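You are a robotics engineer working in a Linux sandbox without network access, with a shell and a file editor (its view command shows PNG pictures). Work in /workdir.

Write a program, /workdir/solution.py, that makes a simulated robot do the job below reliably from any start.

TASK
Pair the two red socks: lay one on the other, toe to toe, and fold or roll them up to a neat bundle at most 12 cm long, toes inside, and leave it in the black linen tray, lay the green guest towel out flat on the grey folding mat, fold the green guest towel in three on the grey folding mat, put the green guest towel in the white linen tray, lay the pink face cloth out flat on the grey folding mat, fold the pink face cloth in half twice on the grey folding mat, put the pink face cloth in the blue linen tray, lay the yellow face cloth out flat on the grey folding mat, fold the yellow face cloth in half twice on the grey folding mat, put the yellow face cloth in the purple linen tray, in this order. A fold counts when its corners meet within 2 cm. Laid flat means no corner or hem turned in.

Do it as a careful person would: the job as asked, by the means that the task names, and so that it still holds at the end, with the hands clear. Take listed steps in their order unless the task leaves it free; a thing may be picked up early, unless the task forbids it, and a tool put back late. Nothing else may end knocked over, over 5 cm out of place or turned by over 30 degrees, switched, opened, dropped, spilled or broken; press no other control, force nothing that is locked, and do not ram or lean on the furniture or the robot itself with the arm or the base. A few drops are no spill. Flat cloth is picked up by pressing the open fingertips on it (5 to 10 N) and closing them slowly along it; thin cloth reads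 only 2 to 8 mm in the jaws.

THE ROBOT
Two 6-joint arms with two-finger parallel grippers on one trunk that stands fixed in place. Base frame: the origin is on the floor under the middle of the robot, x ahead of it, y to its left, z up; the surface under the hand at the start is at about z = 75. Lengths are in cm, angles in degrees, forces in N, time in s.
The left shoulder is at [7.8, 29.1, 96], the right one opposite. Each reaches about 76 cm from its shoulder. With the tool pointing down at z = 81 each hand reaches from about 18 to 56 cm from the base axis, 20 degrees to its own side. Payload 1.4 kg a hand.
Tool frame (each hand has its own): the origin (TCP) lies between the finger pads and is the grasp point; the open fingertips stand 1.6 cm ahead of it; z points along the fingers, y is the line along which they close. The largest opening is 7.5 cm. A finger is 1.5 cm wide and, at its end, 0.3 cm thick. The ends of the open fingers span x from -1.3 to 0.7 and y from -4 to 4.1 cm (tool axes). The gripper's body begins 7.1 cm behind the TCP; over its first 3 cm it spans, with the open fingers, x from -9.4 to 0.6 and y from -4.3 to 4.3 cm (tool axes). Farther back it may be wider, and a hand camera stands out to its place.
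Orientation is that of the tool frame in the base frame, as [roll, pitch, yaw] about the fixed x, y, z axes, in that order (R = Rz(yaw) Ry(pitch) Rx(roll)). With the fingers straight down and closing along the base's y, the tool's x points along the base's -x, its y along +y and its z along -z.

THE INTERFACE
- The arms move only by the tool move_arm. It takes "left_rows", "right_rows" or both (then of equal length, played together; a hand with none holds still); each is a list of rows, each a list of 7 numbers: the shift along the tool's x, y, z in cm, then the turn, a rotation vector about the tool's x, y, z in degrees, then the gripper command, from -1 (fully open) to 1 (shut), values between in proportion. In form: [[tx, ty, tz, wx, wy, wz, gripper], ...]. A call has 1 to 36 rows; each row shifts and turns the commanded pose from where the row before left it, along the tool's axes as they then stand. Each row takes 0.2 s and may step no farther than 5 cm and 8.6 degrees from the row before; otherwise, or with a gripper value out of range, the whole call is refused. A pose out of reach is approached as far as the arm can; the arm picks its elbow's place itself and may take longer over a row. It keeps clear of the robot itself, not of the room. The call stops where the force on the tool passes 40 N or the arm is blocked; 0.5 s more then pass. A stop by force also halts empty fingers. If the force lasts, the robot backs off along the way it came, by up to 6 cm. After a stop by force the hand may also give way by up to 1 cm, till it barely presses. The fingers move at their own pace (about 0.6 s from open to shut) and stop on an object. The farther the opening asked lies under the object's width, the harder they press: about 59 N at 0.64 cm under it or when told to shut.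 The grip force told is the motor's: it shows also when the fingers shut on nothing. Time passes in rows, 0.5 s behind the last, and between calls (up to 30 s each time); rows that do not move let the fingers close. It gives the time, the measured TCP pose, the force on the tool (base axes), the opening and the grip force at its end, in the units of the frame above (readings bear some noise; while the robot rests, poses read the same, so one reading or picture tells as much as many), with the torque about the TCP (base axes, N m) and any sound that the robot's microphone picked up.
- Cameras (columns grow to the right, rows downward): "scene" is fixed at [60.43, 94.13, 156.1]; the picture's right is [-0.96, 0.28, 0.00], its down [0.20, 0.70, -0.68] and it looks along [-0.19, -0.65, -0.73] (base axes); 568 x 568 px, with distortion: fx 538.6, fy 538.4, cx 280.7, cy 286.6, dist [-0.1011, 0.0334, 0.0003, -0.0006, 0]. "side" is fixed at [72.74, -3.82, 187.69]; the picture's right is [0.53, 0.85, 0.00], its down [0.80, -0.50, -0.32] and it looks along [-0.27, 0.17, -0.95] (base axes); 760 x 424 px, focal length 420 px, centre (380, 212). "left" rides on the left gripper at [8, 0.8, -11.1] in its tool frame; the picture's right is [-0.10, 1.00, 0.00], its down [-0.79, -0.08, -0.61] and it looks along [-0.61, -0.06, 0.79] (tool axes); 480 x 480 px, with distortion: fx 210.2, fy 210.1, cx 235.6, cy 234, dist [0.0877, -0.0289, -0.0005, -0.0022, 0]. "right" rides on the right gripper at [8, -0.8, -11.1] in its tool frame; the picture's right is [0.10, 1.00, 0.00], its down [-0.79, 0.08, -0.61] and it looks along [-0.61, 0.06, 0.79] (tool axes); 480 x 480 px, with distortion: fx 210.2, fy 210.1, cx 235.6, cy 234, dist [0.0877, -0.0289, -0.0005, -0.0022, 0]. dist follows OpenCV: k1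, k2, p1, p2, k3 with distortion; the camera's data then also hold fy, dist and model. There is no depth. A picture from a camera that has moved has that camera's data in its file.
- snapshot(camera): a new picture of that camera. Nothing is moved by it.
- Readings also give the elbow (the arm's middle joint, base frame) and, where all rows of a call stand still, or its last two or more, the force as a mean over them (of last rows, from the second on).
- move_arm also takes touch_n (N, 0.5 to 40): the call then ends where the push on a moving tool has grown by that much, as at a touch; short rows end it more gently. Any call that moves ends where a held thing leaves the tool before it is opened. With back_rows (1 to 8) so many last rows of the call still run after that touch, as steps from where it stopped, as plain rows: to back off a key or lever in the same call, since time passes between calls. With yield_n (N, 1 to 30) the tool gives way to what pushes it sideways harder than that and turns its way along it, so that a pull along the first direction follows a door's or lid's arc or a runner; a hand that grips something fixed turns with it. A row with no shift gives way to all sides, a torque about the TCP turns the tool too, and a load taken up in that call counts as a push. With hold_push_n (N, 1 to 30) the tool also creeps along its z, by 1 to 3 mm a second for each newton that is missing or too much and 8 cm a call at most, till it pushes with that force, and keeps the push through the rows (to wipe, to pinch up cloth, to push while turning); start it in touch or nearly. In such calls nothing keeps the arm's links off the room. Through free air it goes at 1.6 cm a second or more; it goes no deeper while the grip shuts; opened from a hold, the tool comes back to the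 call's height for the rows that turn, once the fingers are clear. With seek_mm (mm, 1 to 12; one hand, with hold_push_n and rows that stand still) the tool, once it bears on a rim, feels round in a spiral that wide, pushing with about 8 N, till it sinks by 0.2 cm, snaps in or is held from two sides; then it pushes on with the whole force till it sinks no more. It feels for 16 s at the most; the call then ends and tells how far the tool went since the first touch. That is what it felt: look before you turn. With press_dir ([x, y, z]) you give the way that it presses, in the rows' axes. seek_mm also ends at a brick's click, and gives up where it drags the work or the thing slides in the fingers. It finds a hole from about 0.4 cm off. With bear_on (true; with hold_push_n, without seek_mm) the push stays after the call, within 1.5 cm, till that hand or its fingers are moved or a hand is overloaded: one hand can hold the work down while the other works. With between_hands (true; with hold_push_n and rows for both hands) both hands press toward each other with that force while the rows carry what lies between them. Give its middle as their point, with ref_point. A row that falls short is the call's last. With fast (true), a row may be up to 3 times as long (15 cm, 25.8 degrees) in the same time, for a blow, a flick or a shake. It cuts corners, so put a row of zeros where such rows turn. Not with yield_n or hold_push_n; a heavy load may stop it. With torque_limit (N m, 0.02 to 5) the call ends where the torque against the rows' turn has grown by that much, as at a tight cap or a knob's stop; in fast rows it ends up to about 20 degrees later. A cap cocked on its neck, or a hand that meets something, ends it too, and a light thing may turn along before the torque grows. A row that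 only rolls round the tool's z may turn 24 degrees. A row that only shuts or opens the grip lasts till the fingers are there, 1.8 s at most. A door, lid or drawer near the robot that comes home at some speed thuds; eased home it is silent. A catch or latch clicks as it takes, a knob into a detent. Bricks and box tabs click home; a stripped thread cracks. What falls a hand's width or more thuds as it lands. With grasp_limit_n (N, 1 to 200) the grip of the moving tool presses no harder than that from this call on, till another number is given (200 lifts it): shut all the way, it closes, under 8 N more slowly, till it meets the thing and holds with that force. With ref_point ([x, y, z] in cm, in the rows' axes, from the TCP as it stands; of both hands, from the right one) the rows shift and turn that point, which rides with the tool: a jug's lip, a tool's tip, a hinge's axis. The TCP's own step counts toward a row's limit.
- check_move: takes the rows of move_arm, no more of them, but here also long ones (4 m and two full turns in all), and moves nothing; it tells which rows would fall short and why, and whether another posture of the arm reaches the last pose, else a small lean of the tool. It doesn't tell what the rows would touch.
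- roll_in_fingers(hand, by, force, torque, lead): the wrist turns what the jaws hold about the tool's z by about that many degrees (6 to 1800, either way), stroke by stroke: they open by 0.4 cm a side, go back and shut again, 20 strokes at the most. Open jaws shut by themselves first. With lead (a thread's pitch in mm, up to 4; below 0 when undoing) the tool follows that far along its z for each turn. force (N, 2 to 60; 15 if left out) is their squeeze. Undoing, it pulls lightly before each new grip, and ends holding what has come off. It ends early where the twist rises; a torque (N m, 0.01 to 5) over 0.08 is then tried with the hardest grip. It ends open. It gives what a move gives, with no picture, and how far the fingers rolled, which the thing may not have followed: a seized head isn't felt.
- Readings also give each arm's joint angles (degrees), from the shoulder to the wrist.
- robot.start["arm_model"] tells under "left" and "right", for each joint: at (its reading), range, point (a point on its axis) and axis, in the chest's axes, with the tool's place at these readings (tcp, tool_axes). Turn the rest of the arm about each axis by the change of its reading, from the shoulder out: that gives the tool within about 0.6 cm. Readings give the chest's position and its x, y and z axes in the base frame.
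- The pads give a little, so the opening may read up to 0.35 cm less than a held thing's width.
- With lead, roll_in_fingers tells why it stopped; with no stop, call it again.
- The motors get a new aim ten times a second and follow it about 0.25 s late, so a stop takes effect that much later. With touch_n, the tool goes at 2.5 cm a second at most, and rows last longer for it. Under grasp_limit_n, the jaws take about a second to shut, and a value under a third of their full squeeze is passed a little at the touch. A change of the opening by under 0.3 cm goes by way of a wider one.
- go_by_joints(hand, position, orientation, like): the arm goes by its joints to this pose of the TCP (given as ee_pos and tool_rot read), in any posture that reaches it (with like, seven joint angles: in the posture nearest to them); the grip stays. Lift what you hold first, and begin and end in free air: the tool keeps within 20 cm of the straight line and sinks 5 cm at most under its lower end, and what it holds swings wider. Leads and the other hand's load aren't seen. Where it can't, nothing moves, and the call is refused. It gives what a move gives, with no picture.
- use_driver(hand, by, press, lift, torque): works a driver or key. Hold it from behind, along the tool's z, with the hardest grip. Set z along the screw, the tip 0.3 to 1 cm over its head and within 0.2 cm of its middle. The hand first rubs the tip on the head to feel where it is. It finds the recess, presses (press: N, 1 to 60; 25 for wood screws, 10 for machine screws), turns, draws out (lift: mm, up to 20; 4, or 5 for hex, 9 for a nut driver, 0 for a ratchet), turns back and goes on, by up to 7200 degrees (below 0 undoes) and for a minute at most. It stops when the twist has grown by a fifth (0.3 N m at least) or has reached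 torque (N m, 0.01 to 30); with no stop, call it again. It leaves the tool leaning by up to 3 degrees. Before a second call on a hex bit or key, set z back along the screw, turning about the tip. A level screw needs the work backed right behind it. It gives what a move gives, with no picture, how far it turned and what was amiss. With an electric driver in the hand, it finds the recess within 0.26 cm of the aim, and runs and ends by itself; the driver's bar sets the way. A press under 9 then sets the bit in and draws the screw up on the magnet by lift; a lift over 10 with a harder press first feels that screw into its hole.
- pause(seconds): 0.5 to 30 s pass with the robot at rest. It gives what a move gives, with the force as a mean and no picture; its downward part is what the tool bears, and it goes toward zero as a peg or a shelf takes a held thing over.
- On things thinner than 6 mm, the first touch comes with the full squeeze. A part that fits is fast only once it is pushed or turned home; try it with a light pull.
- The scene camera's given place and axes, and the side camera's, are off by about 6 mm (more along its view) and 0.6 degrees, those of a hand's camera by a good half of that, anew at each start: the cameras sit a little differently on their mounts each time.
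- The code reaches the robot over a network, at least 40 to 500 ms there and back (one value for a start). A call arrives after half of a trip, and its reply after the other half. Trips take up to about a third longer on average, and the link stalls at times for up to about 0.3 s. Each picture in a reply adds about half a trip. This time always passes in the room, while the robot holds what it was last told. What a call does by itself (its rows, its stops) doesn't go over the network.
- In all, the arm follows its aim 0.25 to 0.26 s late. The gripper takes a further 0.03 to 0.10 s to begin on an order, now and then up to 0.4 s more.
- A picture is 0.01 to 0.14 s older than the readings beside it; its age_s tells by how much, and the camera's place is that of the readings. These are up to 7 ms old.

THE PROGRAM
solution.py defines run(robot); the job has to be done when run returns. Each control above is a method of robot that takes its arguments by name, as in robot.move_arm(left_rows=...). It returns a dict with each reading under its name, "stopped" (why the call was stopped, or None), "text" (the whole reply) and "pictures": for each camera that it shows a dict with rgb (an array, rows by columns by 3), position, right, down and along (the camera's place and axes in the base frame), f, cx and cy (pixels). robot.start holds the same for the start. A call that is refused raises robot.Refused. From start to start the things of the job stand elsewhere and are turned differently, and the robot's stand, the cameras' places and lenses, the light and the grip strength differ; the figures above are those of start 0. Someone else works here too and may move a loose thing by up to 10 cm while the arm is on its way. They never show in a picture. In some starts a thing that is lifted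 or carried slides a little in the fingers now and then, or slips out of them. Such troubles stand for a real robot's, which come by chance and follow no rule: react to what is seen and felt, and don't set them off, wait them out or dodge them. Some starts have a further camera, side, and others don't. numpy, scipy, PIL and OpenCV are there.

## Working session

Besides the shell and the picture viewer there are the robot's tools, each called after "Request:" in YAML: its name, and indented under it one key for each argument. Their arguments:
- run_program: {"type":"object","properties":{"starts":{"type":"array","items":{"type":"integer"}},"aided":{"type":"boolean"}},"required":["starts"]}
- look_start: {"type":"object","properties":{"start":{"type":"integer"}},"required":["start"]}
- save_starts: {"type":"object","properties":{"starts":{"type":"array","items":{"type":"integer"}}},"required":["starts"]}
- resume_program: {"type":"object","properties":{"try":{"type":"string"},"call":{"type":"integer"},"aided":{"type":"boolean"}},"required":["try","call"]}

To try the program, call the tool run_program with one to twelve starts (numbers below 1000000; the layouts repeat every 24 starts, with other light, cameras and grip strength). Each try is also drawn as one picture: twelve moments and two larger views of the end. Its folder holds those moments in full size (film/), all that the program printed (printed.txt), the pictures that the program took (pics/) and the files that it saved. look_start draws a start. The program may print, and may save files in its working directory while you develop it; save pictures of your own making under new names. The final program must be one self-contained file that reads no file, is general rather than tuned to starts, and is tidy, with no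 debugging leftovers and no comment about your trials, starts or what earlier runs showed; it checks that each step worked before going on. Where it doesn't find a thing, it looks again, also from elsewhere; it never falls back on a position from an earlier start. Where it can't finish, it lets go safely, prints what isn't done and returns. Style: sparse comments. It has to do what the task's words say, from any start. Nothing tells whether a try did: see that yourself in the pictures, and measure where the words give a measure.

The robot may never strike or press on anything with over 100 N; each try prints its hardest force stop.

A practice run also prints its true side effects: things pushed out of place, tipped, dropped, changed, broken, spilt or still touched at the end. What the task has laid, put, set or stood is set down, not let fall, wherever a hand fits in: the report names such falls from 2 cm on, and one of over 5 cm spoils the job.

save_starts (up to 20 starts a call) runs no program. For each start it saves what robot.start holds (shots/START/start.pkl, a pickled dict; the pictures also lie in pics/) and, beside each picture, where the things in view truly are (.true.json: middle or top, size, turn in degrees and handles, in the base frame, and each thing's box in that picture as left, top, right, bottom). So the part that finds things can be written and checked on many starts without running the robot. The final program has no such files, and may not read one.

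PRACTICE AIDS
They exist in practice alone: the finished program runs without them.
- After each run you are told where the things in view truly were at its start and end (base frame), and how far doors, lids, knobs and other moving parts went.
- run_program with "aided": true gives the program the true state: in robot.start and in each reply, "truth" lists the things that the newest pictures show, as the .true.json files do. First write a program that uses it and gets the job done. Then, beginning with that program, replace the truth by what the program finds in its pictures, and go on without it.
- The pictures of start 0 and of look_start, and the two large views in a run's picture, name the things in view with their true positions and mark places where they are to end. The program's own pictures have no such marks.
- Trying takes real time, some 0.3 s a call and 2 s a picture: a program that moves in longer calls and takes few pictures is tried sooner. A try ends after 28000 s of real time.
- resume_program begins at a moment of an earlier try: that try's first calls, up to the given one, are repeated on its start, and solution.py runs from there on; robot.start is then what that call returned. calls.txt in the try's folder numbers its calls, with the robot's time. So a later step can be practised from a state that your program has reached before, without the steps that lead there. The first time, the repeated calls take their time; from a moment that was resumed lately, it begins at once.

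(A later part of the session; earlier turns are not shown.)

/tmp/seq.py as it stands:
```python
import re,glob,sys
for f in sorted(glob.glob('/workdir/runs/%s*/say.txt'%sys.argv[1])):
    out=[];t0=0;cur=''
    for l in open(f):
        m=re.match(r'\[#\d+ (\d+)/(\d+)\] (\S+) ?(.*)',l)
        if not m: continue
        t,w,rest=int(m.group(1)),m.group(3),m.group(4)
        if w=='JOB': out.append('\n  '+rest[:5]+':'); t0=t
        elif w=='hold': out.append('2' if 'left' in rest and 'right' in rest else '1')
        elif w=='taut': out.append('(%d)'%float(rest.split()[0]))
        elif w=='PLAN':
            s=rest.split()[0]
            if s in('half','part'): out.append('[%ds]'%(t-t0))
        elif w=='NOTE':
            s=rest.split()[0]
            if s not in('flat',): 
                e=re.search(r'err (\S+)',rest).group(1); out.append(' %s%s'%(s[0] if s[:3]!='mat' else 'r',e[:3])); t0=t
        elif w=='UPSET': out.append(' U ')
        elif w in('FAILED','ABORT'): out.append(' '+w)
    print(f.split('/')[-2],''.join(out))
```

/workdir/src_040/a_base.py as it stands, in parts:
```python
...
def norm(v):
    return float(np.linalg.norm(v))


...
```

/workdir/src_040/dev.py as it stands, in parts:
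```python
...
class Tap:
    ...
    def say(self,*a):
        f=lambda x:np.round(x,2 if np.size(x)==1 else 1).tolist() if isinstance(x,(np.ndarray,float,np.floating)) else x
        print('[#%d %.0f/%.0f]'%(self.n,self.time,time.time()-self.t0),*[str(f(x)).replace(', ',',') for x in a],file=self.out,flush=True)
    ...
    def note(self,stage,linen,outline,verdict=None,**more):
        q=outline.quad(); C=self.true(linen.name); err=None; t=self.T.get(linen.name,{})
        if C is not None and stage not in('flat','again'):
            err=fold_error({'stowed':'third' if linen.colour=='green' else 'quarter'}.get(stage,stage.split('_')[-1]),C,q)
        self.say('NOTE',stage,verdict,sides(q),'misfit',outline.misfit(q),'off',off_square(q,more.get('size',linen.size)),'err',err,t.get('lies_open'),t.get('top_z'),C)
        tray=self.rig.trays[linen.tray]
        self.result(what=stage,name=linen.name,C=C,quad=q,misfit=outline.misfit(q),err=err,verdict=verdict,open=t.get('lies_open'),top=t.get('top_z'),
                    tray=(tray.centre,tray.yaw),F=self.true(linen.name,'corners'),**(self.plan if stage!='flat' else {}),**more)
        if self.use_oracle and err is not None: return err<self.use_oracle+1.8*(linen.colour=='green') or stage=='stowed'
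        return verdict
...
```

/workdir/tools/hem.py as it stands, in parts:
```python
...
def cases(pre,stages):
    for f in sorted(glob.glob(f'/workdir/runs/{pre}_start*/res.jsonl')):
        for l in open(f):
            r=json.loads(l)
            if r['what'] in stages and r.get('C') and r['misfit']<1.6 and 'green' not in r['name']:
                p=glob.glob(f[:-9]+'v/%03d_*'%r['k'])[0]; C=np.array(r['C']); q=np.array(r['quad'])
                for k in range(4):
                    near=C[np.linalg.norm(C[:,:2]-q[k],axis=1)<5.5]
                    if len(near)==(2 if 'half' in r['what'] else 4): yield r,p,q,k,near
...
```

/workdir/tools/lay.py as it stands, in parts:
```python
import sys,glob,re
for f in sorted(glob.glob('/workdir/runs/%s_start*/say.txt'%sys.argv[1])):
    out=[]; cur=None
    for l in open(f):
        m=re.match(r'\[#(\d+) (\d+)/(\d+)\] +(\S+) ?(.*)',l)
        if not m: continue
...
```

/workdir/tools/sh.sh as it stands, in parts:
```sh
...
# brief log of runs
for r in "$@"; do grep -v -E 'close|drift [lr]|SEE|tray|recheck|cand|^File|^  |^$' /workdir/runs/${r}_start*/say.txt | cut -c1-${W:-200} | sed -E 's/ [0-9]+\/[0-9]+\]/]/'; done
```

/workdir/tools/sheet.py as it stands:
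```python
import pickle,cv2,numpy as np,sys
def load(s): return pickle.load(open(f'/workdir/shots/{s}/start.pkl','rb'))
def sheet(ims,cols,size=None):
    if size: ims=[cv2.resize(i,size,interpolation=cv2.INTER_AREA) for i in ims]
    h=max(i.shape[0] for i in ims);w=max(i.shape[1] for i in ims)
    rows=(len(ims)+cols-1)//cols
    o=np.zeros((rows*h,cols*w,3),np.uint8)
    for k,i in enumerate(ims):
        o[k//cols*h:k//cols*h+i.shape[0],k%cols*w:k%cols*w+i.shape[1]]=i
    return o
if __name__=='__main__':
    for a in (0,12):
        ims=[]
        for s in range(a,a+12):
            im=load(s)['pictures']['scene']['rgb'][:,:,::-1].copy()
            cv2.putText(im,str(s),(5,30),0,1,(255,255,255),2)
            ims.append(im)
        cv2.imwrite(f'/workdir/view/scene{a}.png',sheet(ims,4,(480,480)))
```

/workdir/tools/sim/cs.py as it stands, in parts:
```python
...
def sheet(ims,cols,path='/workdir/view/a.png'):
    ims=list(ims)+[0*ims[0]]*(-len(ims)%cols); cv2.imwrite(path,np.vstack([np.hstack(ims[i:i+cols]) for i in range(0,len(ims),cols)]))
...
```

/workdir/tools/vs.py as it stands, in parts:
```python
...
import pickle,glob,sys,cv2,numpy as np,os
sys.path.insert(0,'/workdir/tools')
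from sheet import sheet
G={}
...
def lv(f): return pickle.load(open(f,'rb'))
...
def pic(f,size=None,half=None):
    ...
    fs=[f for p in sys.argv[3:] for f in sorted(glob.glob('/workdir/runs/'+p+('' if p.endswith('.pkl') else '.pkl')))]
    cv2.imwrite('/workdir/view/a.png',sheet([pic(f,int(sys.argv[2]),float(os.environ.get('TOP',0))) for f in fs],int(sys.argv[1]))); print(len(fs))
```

```bash
cd /workdir; python3 /tmp/seq.py 040 | cut -c1-330; python3 /tmp/seq.py 031 | cut -c1-330
```

```text
040_start144 
  socks:
  pink :2(15)[37s] h3.1 U 2(20)[38s] h1.7 q1.9 s1.3
  yello:12(16)2(18)2(16)2(20)[159s] h2.1 q2.0 s1.9
  pink :112(31)2(18)2(20)[153s] h2.1 q1.8 s1.0
  yello:12 ABORT
040_start145 
  socks:
  green:12(42)2(33)2(32)2(42)12(35)22(33)2(35)2(35)2(43)12(37)2(35)2(34)[456s] p1.0 t2.3 r2.2 s12. U 12(25)2(37)2(35)[122s] p1.2 ABORT
040_start146 
  socks:
  pink :12(19)2(18)[95s] h1.5 q2.5 r3.6 U 12(15)2(20)[103s] h1.3 q2.6 r3.2 U 12(15)12(20)[121s] h1.6 q1.6 s3.0
  yello:112(30)2 U 2(19)[142s] h1.7 q2.7 r4.5 U 12 ABORT
040_start148 
  socks:
  pink :12(28)2(18)2(18)2(19)[212s] h1.0 q1.9 s4.0
  yello:12(28)2(18)2(19)[190s] h2.3 q2.1 s2.3
  pink :12(13)21212(20) U 2(20)2(20)2 ABORT
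040_start149 
  socks:
  green:12(32)2(40)2(38)2(34)12(43)2(35)2(34)[314s] p1.2 t3.9 r3.8 s10. U 12(17)2(31)2(26)12(33)2(35)2(35)[298s] p1.7 ABORT
040_start151 
  socks:
  green:12(31)2(43)2(38)2(35)12(32)112(42)2(33)2(39)2(31)122(38)12(29)2(30)[563s] p1.8 t2.6 s10. U 112(32)2(24)2 ABORT
040_start156 
  socks:
  pink :2(14)2(16)2(22)2(20)[143s] h2.2 q2.9 r1.8 aNon s3.1
  yello:2(19)2(20)2(20)[100s] h1.7 q1.9 s3.3
  pink :112(19)2(19)[109s] h2.4 q2.4 r2.6 aNon s3.0
  yello:12(8)12(20)2 ABORT
040_start157 
  socks:
  pink :212(21)2(21)[121s] h2.6 q1.9 s1.8
  yello:12(25)2(17)2(19)[150s] h1.7 q2.3 r3.5 U 12(23)2(15)2(20)[132s] h1.8 q1.6 s2.1
  pink :12(11)2(16)2(21)2(15)1 ABORT
040_start161 
  socks: U 
  pink :12(31)2(18)2(30)2(20)[164s] h2.6 q11. U 12(30)2(18)2(20)[135s] h2.1 q1.8 s3.3
  yello:12(22)2(19)2(20)[143s] h7.5 U 2(21)2(20)[83s] h3.1 U  ABORT
040_start163 
  socks:
  pink :2(18)2(20)[65s] h2.2 q2.6 r2.9 aNon U 12(21)2(19)[91s] h1.6 q1.7 s3.0
  yello:2(17)2(19)[67s] h1.9 q2.0 s2.1
  pink :12(12)112(20)[120s] h2.5 q2.1 aNon s3.1
  yello:112(8)2(11)2(17)2(18) ABORT
040_start165 
  socks:
  green:12(30)2(35)[88s] p1.6 t3.6 r3.4 s8.1 U 112(34)2(42)2(34)[156s] p10. U 12(36)2(33)2(35)[135s] aNon[0s] aNon[0s] aNon[0s] p10. U 2(34)22(38)2(34)2(35)2(35)[184s] p8.0 U  ABORT
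040_start166 
  socks:
  green:112(34)2(32)2(33)2(34)[171s] p1.5 t4.2 r9.1 U 1212(9)2(25)2(38)2(43)12(42)2(33)2(35)22(39)12(34)2(33)2(35)2(34)[519s] p1.3 ABORT
031_start120 
  socks:
  pink :2(17)2(19)[74s] h1.5 q3.3 U 2(10)2(10)2(8)2(10)12(18)2(20)[242s] h3.0 q4.8 U 2(7)2(28)2(19)2(20)12(21)[220s] h2.2 q10. U 2(9)212(20)2(21)[161s] h2.0 q3.1 U 12(15)2 ABORT
031_start121 
  socks:
  socks: U  FAILED
  pink :2(17)2(18)2(13) U  FAILED
  yello: ABORT
031_start122 
  socks:
  green:12(37)2(34)[90s] p3.1 t2.9 s4.6
  green:12(30)2(43)2(34)[135s] p2.3 t7.1 U 2(22)122(24)12(23)2(30)2(24)2(35)[274s] p1.8 t8.7 U 2(23)2(26)2(28)2(30)2(34)[180s] p1.4 t3.0 ABORT
031_start123 
  socks:
  pink :12(31)2(17)[100s] h2.5 q4.7 U 22(12)2(11)2(25)2(20)[182s] h2.5 q5.1 U 2(26)2(19)2(19)[128s] h2.6 q4.8 U 2(6)2(10)2(19)2(20)[149s] h2.4 q5.1 U 2(11)2112(29)2(18)[196s] h2.1 q5.2 U 2 ABORT
031_start124 
  socks: U  U  FAILED
  socks: FAILED
  pink :111 ABORT
031_start125 
  socks:
  green:12(33)2(42)2(31)2(41)12(40)2(36)2(33)2(32)2(30)2(34)[344s] p1.6 t2.2 r2.9 r3.9 s4.9
  green:112(30)2(34)[115s] p1.7 t6.6 U 2(23)112(37)2(43)2(31)2(42)111 ABORT
031_start126 
  socks:
  socks: FAILED
  pink :22(17)[59s] h4.0 U 2(30)12(20) ABORT
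031_start127 
  socks:
  pink :12(31)2(20)[140s] h2.2 q3.7 U 2(8)2(10)2(24)2(20)2(20)2(19)2(19)[248s] h2.9 q6.6 U 2(11)2(12)12(19)2(19)[164s] h1.4 q4.3 U 2(9)2(10)22(8)2(23)12(31)2(18) ABORT
031_start128 
  socks:
  green:12(31)2(37)2(34)2(43)12(33)2(34)2(35)[272s] p5.5 U 22(23)2(24)2(39)2(34)2(33)2(35)[228s] p2.3 t2.0 r2.9 r2.6 s1.8
  green:112(21)12(32)2(35)2(35)[183s] p1.2 t4.9 U 2(26)12(42) ABORT
031_start130 
  socks:
  green:12(32)2(32)2(33)2(35)[139s] p2.5 t6.9 U 2(27)2(43)2(34)12(31)2(43)2(34)2(35)2(35)[267s] p1.9 t4.8 U 22(23)2(41)222(19)12(37)2(32)2(34)[269s] U 2(35)[314s] p1.6 t4.6 r3.3 r3.6 s3.6
  green:12(21)2(19) ABORT
031_start132 
  socks:
  socks: FAILED
  pink :12(8)2(17)2(19)[135s] h2.4 q5.0 U 2(9)2(9)2(19)2(20)[132s] h1.0 q24. U 2(20)2(18)2(19)2(19)[141s] h1.7 q25. U 2(18)2(19)[71s] h1.9 q25. U 2(19)2(18)2(23)2(24)122(21)2(21)[225s] h3.9 U 2(20)2(19)2(31)12 ABORT
031_start137 
  socks:
  pink :12(20)[65s] h3.8 U 2(20)2(25)2(22)2(18)[149s] h5.5 U 2(21)2(31)2(20)2(19)12(18)2(20)[238s] h1.9 q4.3 U 2(12)12(30)2(18)2(21)2(20)[209s] h3.1 U 2(20)[42s] h3.0 U 2(19)12(19)2(19)2(20)2(21)[213s] h3.3 U  FAILED
  yello: ABORT
```

```bash
cd /workdir; export OMP_NUM_THREADS=1; cat > /tmp/fl.py <<'E'
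import sys,glob,json,re
sys.path.insert(0,'/workdir/tools')
from vs import *
ims=[]
for p in sys.argv[2:]:
  for run in sorted(glob.glob('/workdir/runs/%s_start*'%p)):
    R=[json.loads(l) for l in open(run+'/res.jsonl')]
    L=open(run+'/say.txt').read().split('\n')
    ta=[(int(re.match(r'\[#(\d+)',l).group(1)),float(l.split()[3])) for l in L if ' taut ' in l]
    for r in R:
        if r['what']=='flat' and sys.argv[1] in r['name']:
            t=[x for x in ta if 0<r['n']-x[0]<8]
            if t and (t[-1][1]>32 and t[-1][1]<36.5 if 'towel' in r['name'] else 17.5<t[-1][1]<22):
                f=glob.glob(run+'/v/%03d_*.pkl'%r['k'])[0]; im=pic(f,200,25); q=np.array(r['quad'])
                cv2.putText(im,'%.0f m%.1f o%.1f %s'%(t[-1][1],r['misfit'],G['off_square'](q,(39.3,25.2) if 'towel' in r['name'] else (24.5,24.5)),r['open']),(2,194),0,0.45,(255,255,255),1); ims.append(im)
print(len(ims)); cv2.imwrite('/workdir/view/a.png',sheet(ims[:48],8))
E
python3 /tmp/fl.py towel 040
```

```text
39
```

View /workdir/view/a.png

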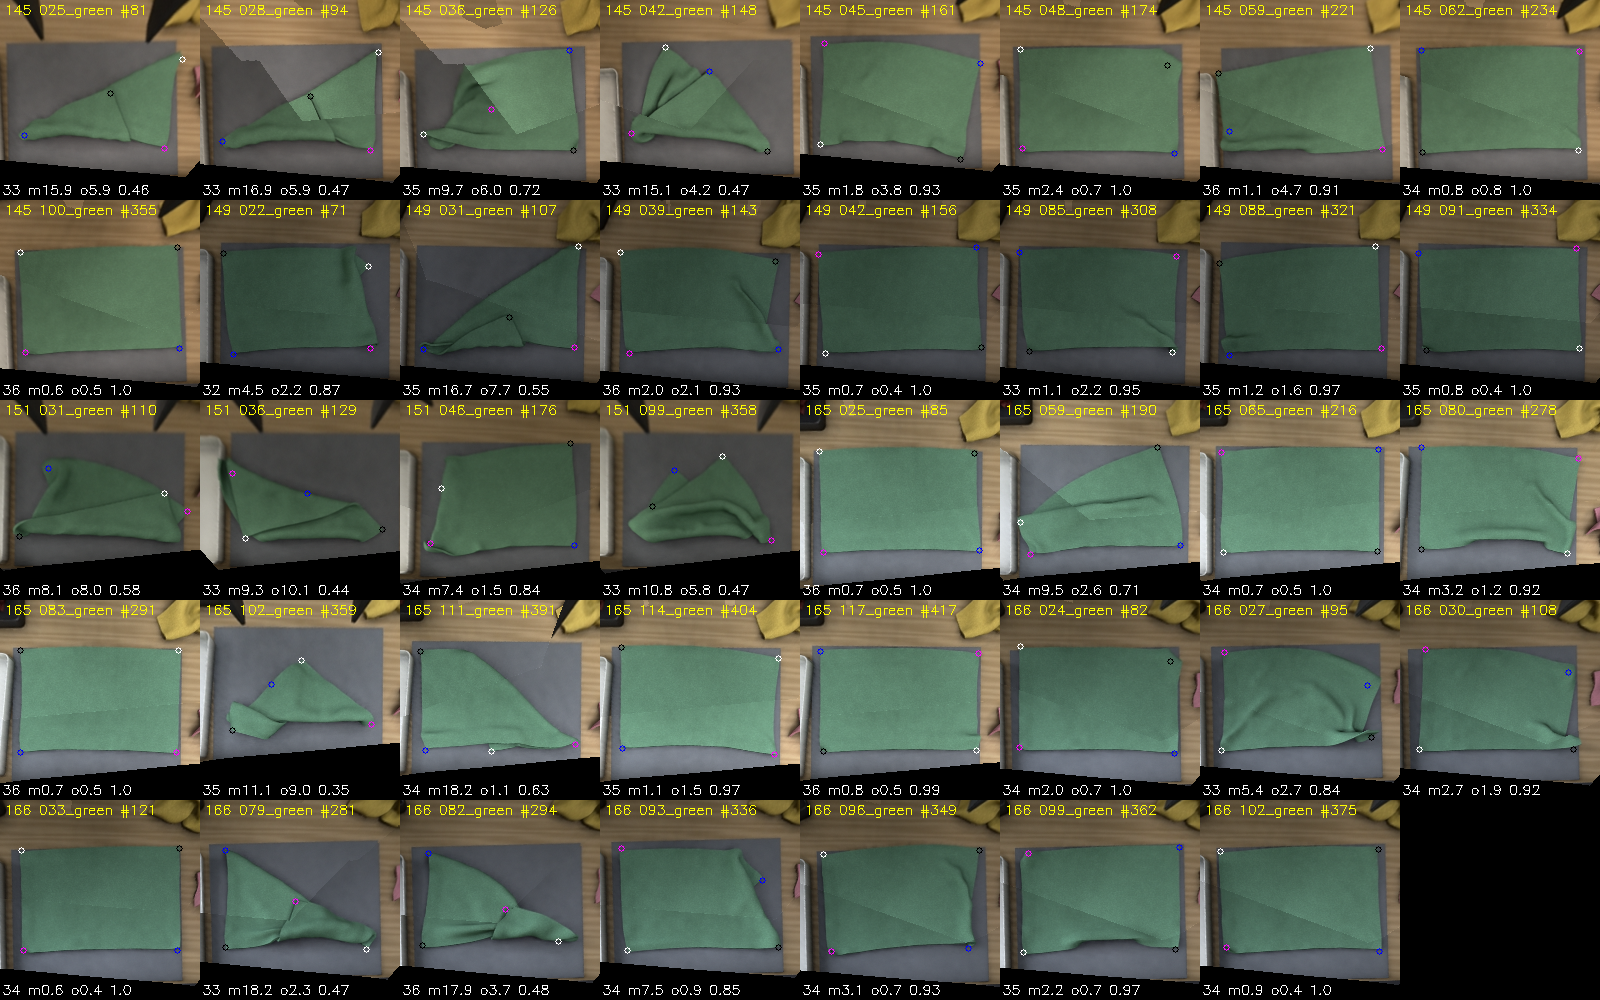

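```bash
cd /workdir; grep -n -A16 "PLAN part" runs/040_start165/say.txt | cut -c1-260 | sed -n 1,110p
```

```text
53:[#85 174/1394] PLAN part 3.42 ['left','right'] [-0.0,1.0] {'short': 1.7}
54-[#87 182/1404] close left [0.3,0.0] 0.0 yaw/lean -29.22 21.36
55-[#88 182/1405] close right [-0.1,0.1] 0.0 yaw/lean 60.78 8.06
56-[#89 184/1409] down [50.4,0.5,75.7] [0.4,-0.4,4.1] [26.4,-0.3,75.7] [0.3,1.4,5.8]
57-[#90 189/1437] shut [49.5,-1.8,75.8] [-2.5,1.2,5.4] 0.47 12.3 [28.4,-1.4,75.8] [-0.7,-0.3,5.1] 0.36 11.9
58-[#94 194/1474] drift left [0.8,-1.5] 0.009999999776482582 1.0
59-[#94 194/1474] drift right [0.6,-1.6] 0.0 0.35
60-[#94 194/1474] drift true left [1.0,-1.1] seen [0.8,-1.5]
61-[#94 194/1474] drift true right [1.0,-1.9] seen None
62-[#95 197/1486] over [-0.3,-0.0,0.1] [2.1,-1.8,-0.1] 0.46 [0.1,0.4,0.4] [-2.0,-2.8,8.3] 0.39
63-[#102 206/1522] NOTE part True [25.4,26.1,24.8,25.7] misfit 0.62 off 0.76 err 1.62 0.66 77.5 [[26.7,-27.9,75.8],[51.4,-25.2,76.9],[50.6,-11.3,77.4],[25.8,-14.1,76.0]]
64-[#102 206/1523] PLAN third 4.26 ['left','right'] [0.1,-1.0] {'short': 0.0}
65-[#105 218/1541] close left [0.1,-0.8] 0.07999999821186066 yaw/lean -60.85 32.22
66-[#106 218/1543] close right [0.1,0.0] 0.009999999776482582 yaw/lean 15.15 21.36
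67-[#107 220/1548] down [27.6,-27.0,76.2] [-1.4,5.3,6.3] [49.4,-25.3,75.7] [-1.8,-0.6,5.0]
68-[#108 224/1569] shut [29.5,-26.4,76.2] [-0.8,0.2,6.8] 0.69 7.4 [49.1,-23.5,75.8] [-0.3,-0.6,4.6] 0.54 13.1
69-[#111 227/1593] drift left [-0.3,-0.3] 0.03999999910593033 0.93
--
136:[#216 459/2472] PLAN part 3.47 ['left','right'] [0.0,1.0] {'short': 2.2}
137-[#218 466/2480] close left [0.0,0.0] 0.0 yaw/lean -5.07 8.06
138-[#219 466/2481] close right [-0.1,0.4] 0.0 yaw/lean 64.93 14.55
139-[#220 468/2487] down [47.5,1.3,77.3] [-2.2,1.7,27.8] [24.9,0.2,75.7] [-1.7,0.4,11.7]
140-[#221 470/2490]    ! stopped in row 3 (right hand): the held thing left the tool; the commanded pose is now the measured one
141-[#222 474/2505] shut [46.9,2.2,77.3] [-0.0,9.5,3.0] 0.42 8.0 [26.9,-0.7,75.9] [-0.4,0.2,5.7] 0.38 12.1
142-[#223 476/2511]    ! stopped in row 4 (left hand): the held thing left the tool; the commanded pose is now the measured one
143-[#227 479/2534] drift left [-2.2,2.1] 0.029999999329447746 0.98
144-[#227 479/2534] drift right [0.0,-0.6] 0.0 0.2
145-[#227 479/2534] drift true left [-5.6,-5.5] seen [-2.2,2.1]
146-[#227 479/2534] drift true right [-5.3,-1.3] seen None
147-[#228 482/2543] over [-0.0,-0.1,0.1] [-3.3,2.2,1.2] 0.01 [0.0,-0.0,0.0] [0.8,-0.3,0.5] 0.34
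148-[#235 491/2563] NOTE part False [35.1,25.3,35.5,23.2] misfit 5.57 off 9.27 err 10.6 0.76 80.2 [[44.8,-30.8,75.6],[19.4,-26.4,75.8],[23.9,-7.3,76.2],[46.0,2.3,79.7]]
149-[#235 491/2563] UPSET the green guest towel lies askew
150-[#240 501/2578]    cand [(0.87,0.2),(0.94,0.2),(0.85,4.2),(0.86,10.3)]
151-[#240 501/2578] hold right [42.9,-28.4] 305.02 0.0
152-[#242 505/2583] close right [-0.1,-0.1] 0.0 yaw/lean 35.02 4.0
--
182:[#291 626/2903] PLAN part 3.37 ['right','left'] [0.0,1.0] {'short': 2.2}
183-[#293 637/2913] close right [0.0,0.3] 0.0 yaw/lean -76.22 14.55
184-[#294 637/2914] close left [0.1,-0.1] 0.0 yaw/lean 8.78 4.0
185-[#295 638/2917]    ! stopped in row 4 (left hand): the force on the tool passed its limit at 49 N (the readings are from after the stop); the commanded pose is now the measured one
186-[#301 651/2936] NOTE again True [39.3,25.6,39.6,25.9] misfit 0.93 off 0.67 err None 1.0 76.0 [[24.7,0.8,75.6],[50.3,0.8,75.6],[50.1,-38.9,75.7],[24.5,-38.3,75.6]]
187:[#301 651/2943] PLAN part 3.22 ['right','left'] [0.0,1.0] {'short': 2.2}
188-[#304 666/2960] close right [0.0,0.0] 0.029999999329447746 yaw/lean -75.69 14.55
189-[#305 666/2961] close left [0.0,-0.1] 0.0 yaw/lean 9.31 4.0
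190-[#306 668/2965]    ! stopped in row 4 (left hand): the force on the tool passed its limit at 49 N (the readings are from after the stop); the commanded pose is now the measured one
191-[#312 681/2986] NOTE again True [39.3,25.6,39.6,25.8] misfit 0.89 off 0.59 err None 1.0 76.0 [[24.7,0.8,75.6],[50.3,0.8,75.6],[50.1,-38.9,75.7],[24.5,-38.3,75.6]]
192:[#312 681/2994] PLAN part 3.26 ['right','left'] [0.0,1.0] {'short': 2.2}
193-[#315 697/3013] close right [0.0,0.1] 0.009999999776482582 yaw/lean -75.58 8.06
194-[#316 697/3014] close left [-0.1,0.0] 0.0 yaw/lean 9.42 4.0
195-[#317 700/3018]    ! stopped in row 4 (left hand): the force on the tool passed its limit at 49 N (the readings are from after the stop); the commanded pose is now the measured one
196-[#323 712/3037] NOTE again True [39.3,25.6,39.7,25.8] misfit 0.86 off 0.58 err None 1.0 76.0 [[24.7,0.8,75.6],[50.3,0.8,75.6],[50.1,-38.9,75.7],[24.5,-38.3,75.6]]
197:[#323 712/3046] PLAN part 3.3 ['right','left'] [0.0,1.0] {'short': 2.2}
198-[#326 728/3062] close right [0.0,0.0] 0.0 yaw/lean -75.32 14.55
199-[#327 728/3062] close left [-0.1,0.0] 0.0 yaw/lean 9.68 4.0
200-[#328 730/3068] down [49.9,-2.2,75.6] [2.6,-0.9,3.0] [28.4,-0.9,75.6] [0.6,-0.1,6.9]
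201-[#329 735/3085] shut [48.1,-2.4,75.7] [0.6,-1.1,5.1] 1.32 9.2 [28.6,-2.7,75.6] [-0.3,1.4,5.0] 0.78 7.8
202-[#333 740/3110] drift right [0.8,-0.9] 0.0 0.98
203-[#333 740/3110] drift left [1.0,-1.8] 0.0 0.32
204-[#333 740/3110] drift true right [1.3,-0.5] seen [0.8,-0.9]
205-[#333 740/3110] drift true left [1.5,-1.5] seen None
206-[#334 743/3122] over [-1.0,0.0,0.1] [-0.5,1.4,5.8] 0.57 [0.6,-0.0,0.4] [0.4,0.8,2.2] 0.47
207-[#337 745/3135]    ! right hand out of reach: row 1 (row 1: the arm can't take that pose from this posture; short by 0.0 cm and 3.0 degrees)
208-[#343 758/3161] NOTE part False [26.9,22.6,24.8,25.0] misfit 0.74 off 2.62 err 10.89 0.6 79.8 [[27.2,-5.8,78.5],[46.0,-10.0,79.8],[51.5,-26.0,75.5],[26.1,-26.4,75.6]]
209-[#343 758/3161] UPSET the green guest towel lies askew
210-[#348 768/3175]    cand [(0.97,0.2),(0.99,0.1),(0.72,10.8),(0.31,2.6)]
211-[#348 768/3175] hold left [50.7,-3.6] 52.62 72.38 right [28.4,-24.2] 227.16 7.84
212-[#350 773/3183] close left [0.0,-0.1] 0.009999999776482582 yaw/lean -37.38 21.36
213-[#351 773/3184] close right [0.0,-0.1] 0.0 yaw/lean -42.84 3.0
--
257:[#417 942/3694] PLAN part 3.04 ['right','left'] [0.0,1.0] {'short': 2.2}
258-[#420 960/3708] close right [0.0,0.3] 0.0 yaw/lean -75.41 8.06
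259-[#421 960/3709] close left [0.0,-0.1] 0.0 yaw/lean 9.59 8.06
260-[#422 963/3714] down [48.9,-1.2,75.7] [2.1,-0.2,3.3] [26.7,-0.4,75.7] [1.9,-1.4,3.4]
261-[#423 967/3723] shut [47.7,-1.4,75.7] [1.0,-0.9,4.5] 1.18 7.2 [26.9,-1.8,75.7] [1.0,1.1,5.9] 1.23 6.9
262-[#427 972/3744] drift right [2.0,-1.0] 0.009999999776482582 0.94
263-[#427 972/3744] drift left [1.3,-1.5] 0.009999999776482582 0.44
264-[#427 972/3744] drift true right [2.4,-0.0] seen [2.0,-1.0]
265-[#427 972/3744] drift true left [1.5,-1.4] seen None
266-[#428 974/3752] over [-0.5,0.4,0.4] [-2.1,0.9,6.3] 0.48 [0.2,-0.1,0.3] [-0.4,0.8,2.2] 0.3
267-[#436 993/3795] NOTE part False [27.9,23.6,29.4,24.5] misfit 4.39 off 3.23 err 8.03 0.63 79.7 [[51.5,-5.0,78.9],[28.6,-10.7,78.7],[26.2,-26.6,76.3],[51.5,-25.6,75.5]]
268-[#436 993/3795] UPSET the green guest towel lies askew
269-[#438 1000/3802] ABORT w_of(name,self.robot.snapshot(camera=name)["pictures"][name],**options)
270-                              ~~~~~~~~~~~~~~~~~~~^^^^^^^^^^^^^
271-  File "solution.py",line 1852,in call
272-    if time.time()-self.t0>self.cap: raise TimeUp()
273-                                     ^^^^^^^^^^^^^^
```

```bash
cd /workdir; export OMP_NUM_THREADS=1; ls runs/040_start165/v | sed -n '66,72p;94,100p;118,124p' | tr '\n' ' '; python3 - <<'E'
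import sys,glob
sys.path.insert(0,'/workdir/tools')
from vs import *
fs=sorted(glob.glob('/workdir/runs/040_start165/v/*.pkl')); sel=[]
for f in fs:
    d=lv(f)
    if d['n'] in (216,218,219,291,294,301) or 334<=d['n']<=343 or 428<=d['n']<=436:
        sel.append(f); t=d['T'].get('linen towel'); print(f[-16:],d['n'],t['top'],t['yaw'],t['size'])
cv2.imwrite('/workdir/view/a.png',sheet([pic(f,330) for f in sel[:15]],5))
E
```

```text
066_close.pkl 067_close.pkl 068_drift.pkl 069_extra.pkl 070_extra.pkl 071_green.pkl 072_green.pkl 094_close.pkl 095_drift.pkl 096_extra.pkl 097_extra.pkl 098_green.pkl 099_green.pkl 100_close.pkl 118_close.pkl 119_close.pkl 120_drift.pkl 121_extra.pkl 122_extra.pkl 123_green.pkl /v/065_green.pkl 216 [33.0, 12.6, 75.4] -90.0 [16.6, 29.4]
/v/066_close.pkl 218 [33.0, 12.6, 75.4] -90.0 [16.6, 29.4]
/v/067_close.pkl 219 [33.0, 12.6, 75.4] -90.0 [16.6, 29.4]
/v/083_green.pkl 291 [33.7, 12.4, 75.6] -95.0 [16.6, 29.4]
/v/085_close.pkl 294 [33.7, 12.4, 75.6] -95.0 [16.6, 29.4]
/v/086_green.pkl 301 [33.3, 12.2, 75.6] -93.0 [16.6, 29.4]
/v/096_extra.pkl 335 [32.9, 12.1, 75.6] -93.0 [16.6, 29.4]
/v/097_extra.pkl 336 [32.9, 12.1, 75.6] -93.0 [16.6, 29.4]
/v/098_green.pkl 343 [32.9, 12.1, 75.6] -93.0 [16.6, 29.4]
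/v/121_extra.pkl 429 [33.2, 12.7, 75.6] -97.0 [16.6, 29.4]
/v/122_extra.pkl 430 [33.2, 12.7, 75.6] -97.0 [16.6, 29.4]
/v/123_green.pkl 436 [33.2, 12.7, 75.6] -97.0 [16.6, 29.4]
```

View /workdir/view/a.png

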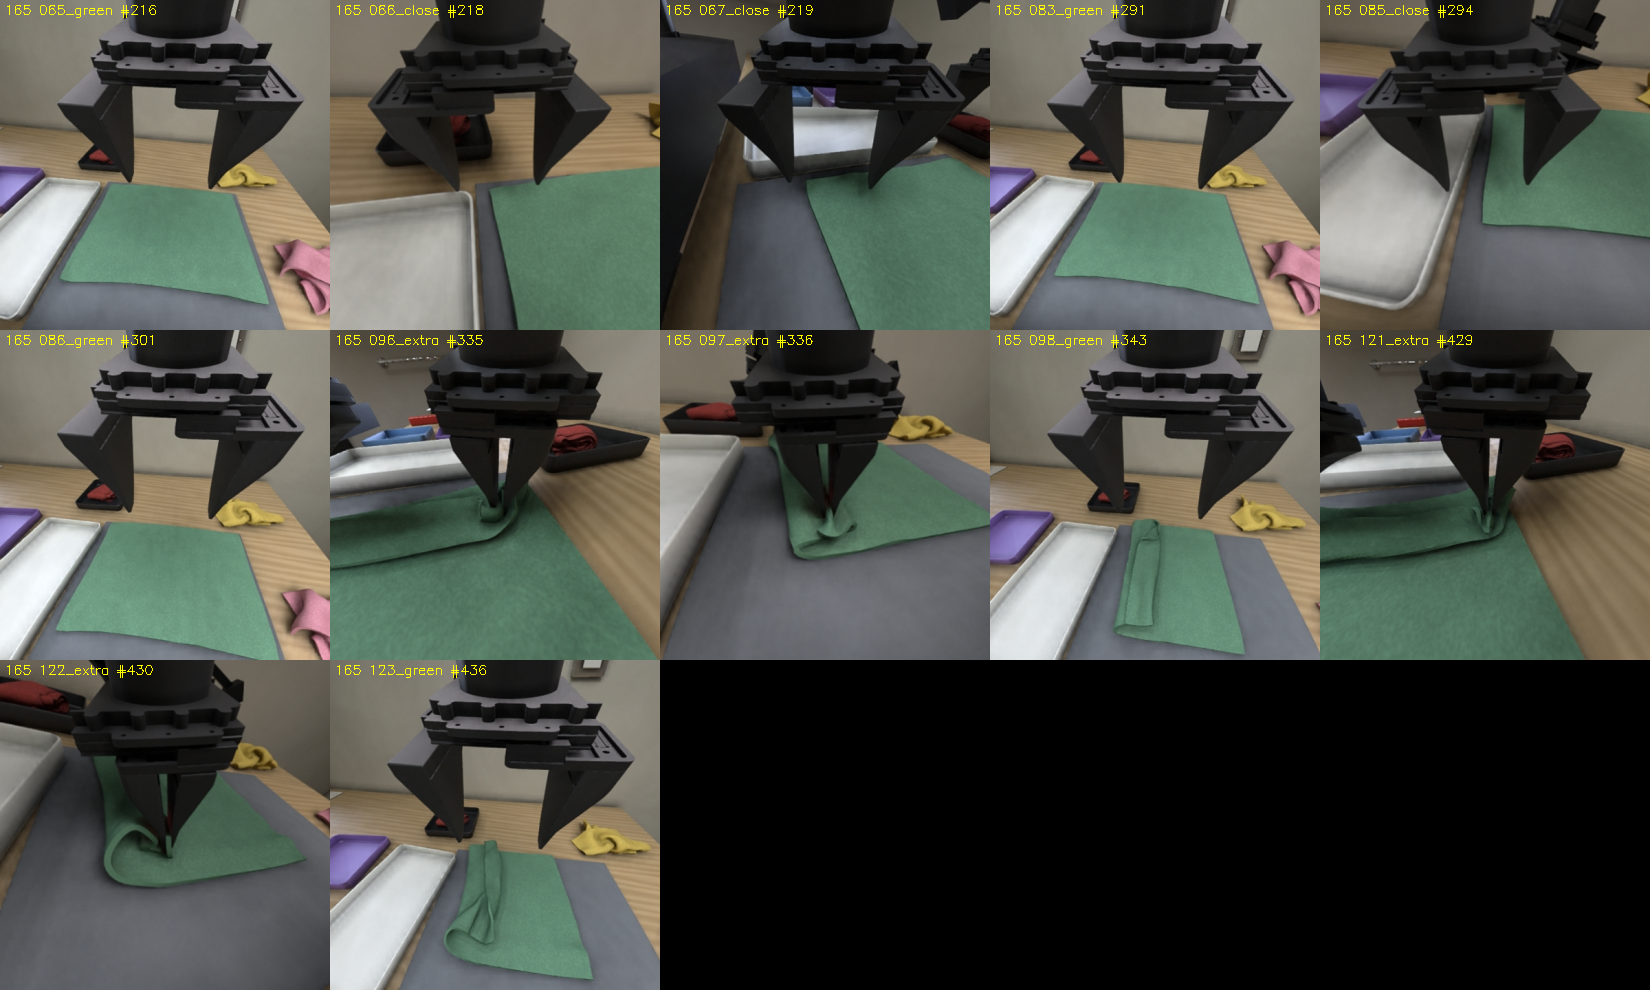

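```bash
cd /workdir; python3 - <<'E'
import json,glob,numpy as np
np.set_printoptions(precision=1,suppress=True,linewidth=220,floatmode='fixed',sign=' ')
for stage in ('part','third'):
 print(stage,'no | near: hand skew gap10 z  | far: hand skew gap10 z | top err')
 for p in ('031','040'):
  for f in sorted(glob.glob('/workdir/runs/%s_start*/res.jsonl'%p)):
    R=[json.loads(l) for l in open(f)]
    for i,r in enumerate(R):
        if r['what']==stage and r['C'] and 'grips' in r:
            C0=np.array(r['C0']); C=np.array(r['C']); w=np.array(r['way']); o=[]
            for h,(pt,ends,out) in sorted(r['grips'].items(),key=lambda x:x[1][0][0]):
                P=[x for x in R[:i] if x['what']=='pinch' and x['hand']==h][-1]; m=np.linalg.norm(C0[:,:2]-pt,axis=1).argmin()
                sk=abs((out-np.degrees(np.arctan2(w[1],w[0]))+180)%360-180); E=[x for x in R[:i] if x['what']=='ended'][-1]
                d=C[m,:2]-E['tips'][h][:2]; s=np.array([-w[1],w[0]]); s*=np.sign(s@(np.array(pt)-C0[:,:2].mean(0)))
                o.append('%s sk%2.0f lean%2.0f gap%.2f z%.1f fell %4.1f %4.1f |'%(h[0],sk,P['lean'],P['gap'],C[m,2]-75.3,-d@w,d@s))
            print(p,r['no'],*o,'top %.1f err %.1f'%(r['top']-75.3,r['err']))
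E
```

```text
part no | near: hand skew gap10 z  | far: hand skew gap10 z | top err
031 122 r sk66 lean 8 gap0.55 z0.9 fell  2.7  2.5 | l sk10 lean15 gap0.51 z2.5 fell  1.2  1.7 | top 2.5 err 3.2
031 122 r sk66 lean 8 gap0.47 z0.9 fell  2.6  2.5 | l sk10 lean15 gap0.50 z1.9 fell  1.9  0.8 | top 2.5 err 2.3
031 122 r sk66 lean 8 gap0.47 z2.2 fell  1.8  1.6 | l sk10 lean15 gap0.51 z1.6 fell  2.3  1.5 | top 2.4 err 1.8
031 122 l sk10 lean 8 gap0.55 z0.9 fell  2.5  4.1 | r sk66 lean 4 gap0.61 z1.9 fell  3.2  1.6 | top 2.1 err 1.5
031 125 l sk60 lean15 gap0.54 z2.2 fell  1.9  1.5 | r sk 4 lean 8 gap0.46 z1.0 fell  2.9  1.9 | top 2.2 err 1.6
031 125 l sk66 lean21 gap0.46 z2.3 fell  1.4  1.6 | r sk 4 lean15 gap0.69 z2.5 fell  2.3  1.5 | top 2.5 err 1.7
031 128 r sk66 lean15 gap0.47 z4.4 fell  1.5  2.6 | l sk10 lean15 gap0.48 z2.6 fell -1.7  1.5 | top 4.4 err 5.5
031 128 r sk60 lean15 gap0.35 z1.0 fell  2.5  2.4 | l sk16 lean15 gap0.54 z2.3 fell  1.6  2.0 | top 2.3 err 2.4
031 128 r sk66 lean15 gap0.41 z0.9 fell  2.5  1.7 | l sk30 lean15 gap0.47 z2.3 fell  1.8  1.6 | top 2.3 err 1.3
031 130 l sk66 lean21 gap0.51 z3.0 fell  2.1  2.3 | r sk10 lean 8 gap0.44 z1.6 fell  1.6  1.7 | top 3.1 err 2.6
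031 130 l sk66 lean15 gap0.36 z0.9 fell  2.6  2.6 | r sk10 lean15 gap0.60 z1.7 fell  2.3  2.2 | top 2.0 err 2.0
031 130 l sk66 lean15 gap0.46 z2.1 fell  1.4  2.1 | r sk10 lean15 gap0.50 z1.6 fell  2.4  1.9 | top 2.1 err 1.7
040 145 l sk66 lean15 gap0.57 z0.7 fell  3.3  2.8 | r sk10 lean15 gap0.56 z0.9 fell  4.6  1.7 | top 1.9 err 1.1
040 145 l sk66 lean21 gap0.32 z1.1 fell  4.9  2.9 | r sk10 lean15 gap0.55 z2.2 fell  3.3  1.6 | top 2.7 err 1.3
040 149 l sk66 lean21 gap0.51 z1.0 fell  2.7  3.2 | r sk 4 lean15 gap0.49 z1.3 fell  3.2  1.4 | top 2.0 err 1.2
040 149 l sk60 lean15 gap0.51 z2.3 fell  2.9  2.4 | r sk10 lean 8 gap0.63 z1.8 fell  3.0  2.0 | top 2.6 err 1.8
040 151 r sk60 lean 8 gap0.37 z0.9 fell  2.3  3.0 | l sk10 lean15 gap0.53 z1.4 fell  3.2  1.3 | top 1.9 err 1.8
040 165 r sk60 lean 8 gap0.36 z0.7 fell  4.6  3.5 | l sk30 lean21 gap0.47 z2.1 fell  2.3  1.7 | top 2.2 err 1.6
040 165 r sk66 lean15 gap0.38 z0.9 fell  2.1  1.8 | l sk 4 lean 8 gap0.42 z4.4 fell -7.7 -0.3 | top 4.9 err 10.6
040 165 l sk10 lean 4 gap0.78 z3.2 fell -1.7  2.7 | r sk75 lean15 gap1.32 z4.5 fell  2.1 -1.0 | top 4.5 err 10.9
040 165 l sk10 lean 8 gap1.23 z3.4 fell  2.3  1.3 | r sk75 lean 8 gap1.18 z3.6 fell -3.2  2.7 | top 4.4 err 8.0
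040 166 l sk60 lean15 gap0.33 z1.1 fell  2.4  2.5 | r sk10 lean15 gap0.54 z2.4 fell  2.6  1.9 | top 2.4 err 1.5
040 166 l sk60 lean15 gap0.45 z1.9 fell  2.7  2.6 | r sk10 lean15 gap0.56 z2.2 fell  2.6  1.4 | top 2.2 err 1.3
third no | near: hand skew gap10 z  | far: hand skew gap10 z | top err
031 122 r sk66 lean19 gap0.99 z1.1 fell -8.4  3.4 | l sk10 lean27 gap0.57 z1.0 fell -7.9  2.2 | top 2.6 err 2.9
031 122 l sk69 lean27 gap0.37 z1.7 fell  4.0  2.1 | r sk10 lean21 gap0.95 z2.0 fell  3.0  1.7 | top 3.5 err 7.1
031 122 l sk66 lean27 gap1.30 z2.8 fell  0.8  1.3 | r sk10 lean21 gap0.63 z2.9 fell  2.6  1.5 | top 2.9 err 8.7
031 122 l sk66 lean27 gap0.45 z2.2 fell  1.7  2.5 | r sk10 lean21 gap0.62 z2.6 fell  3.1  2.1 | top 2.6 err 3.0
031 125 r sk75 lean27 gap0.30 z1.6 fell  5.7  3.7 | l sk10 lean15 gap0.48 z2.5 fell  3.0  2.3 | top 2.8 err 2.2
031 125 r sk75 lean27 gap0.51 z3.8 fell  2.6 -2.2 | l sk10 lean15 gap0.50 z3.8 fell  1.3  1.8 | top 5.0 err 6.7
031 128 l sk66 lean21 gap0.40 z2.9 fell  1.7  1.8 | r sk10 lean 8 gap0.33 z2.2 fell  2.2  2.3 | top 2.9 err 2.1
031 128 l sk66 lean21 gap0.44 z3.9 fell  0.8  0.7 | r sk10 lean 8 gap0.45 z2.0 fell  1.9  2.2 | top 3.9 err 5.0
031 130 r sk66 lean21 gap0.34 z3.5 fell  1.3  0.2 | l sk10 lean 8 gap0.69 z2.7 fell  3.9  1.9 | top 4.4 err 6.9
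031 130 r sk66 lean15 gap0.39 z2.0 fell  2.0  1.2 | l sk16 lean15 gap0.39 z1.6 fell  1.3  3.1 | top 3.6 err 4.8
031 130 r sk75 lean21 gap0.35 z1.5 fell  2.5  2.5 | l sk10 lean 8 gap0.66 z2.5 fell  3.1  2.6 | top 2.5 err 4.6
040 145 r sk66 lean21 gap0.48 z4.3 fell  2.2  1.3 | l sk10 lean 8 gap0.54 z1.6 fell  2.4  2.5 | top 4.3 err 2.3
040 149 l sk66 lean18 gap0.69 z1.5 fell -9.6  1.7 | r sk 4 lean23 gap1.39 z0.9 fell -6.9  3.7 | top 2.6 err 3.9
040 151 l sk75 lean21 gap0.49 z2.8 fell  4.2  1.4 | r sk10 lean 8 gap0.58 z4.1 fell  2.6  1.5 | top 4.1 err 2.6
040 165 l sk66 lean32 gap0.69 z1.9 fell  4.0  2.7 | r sk10 lean21 gap0.54 z2.7 fell  3.3  2.3 | top 3.2 err 3.6
040 166 r sk60 lean15 gap0.49 z2.1 fell  1.6 -0.1 | l sk16 lean15 gap0.47 z2.9 fell  3.0  2.8 | top 4.4 err 4.3
```

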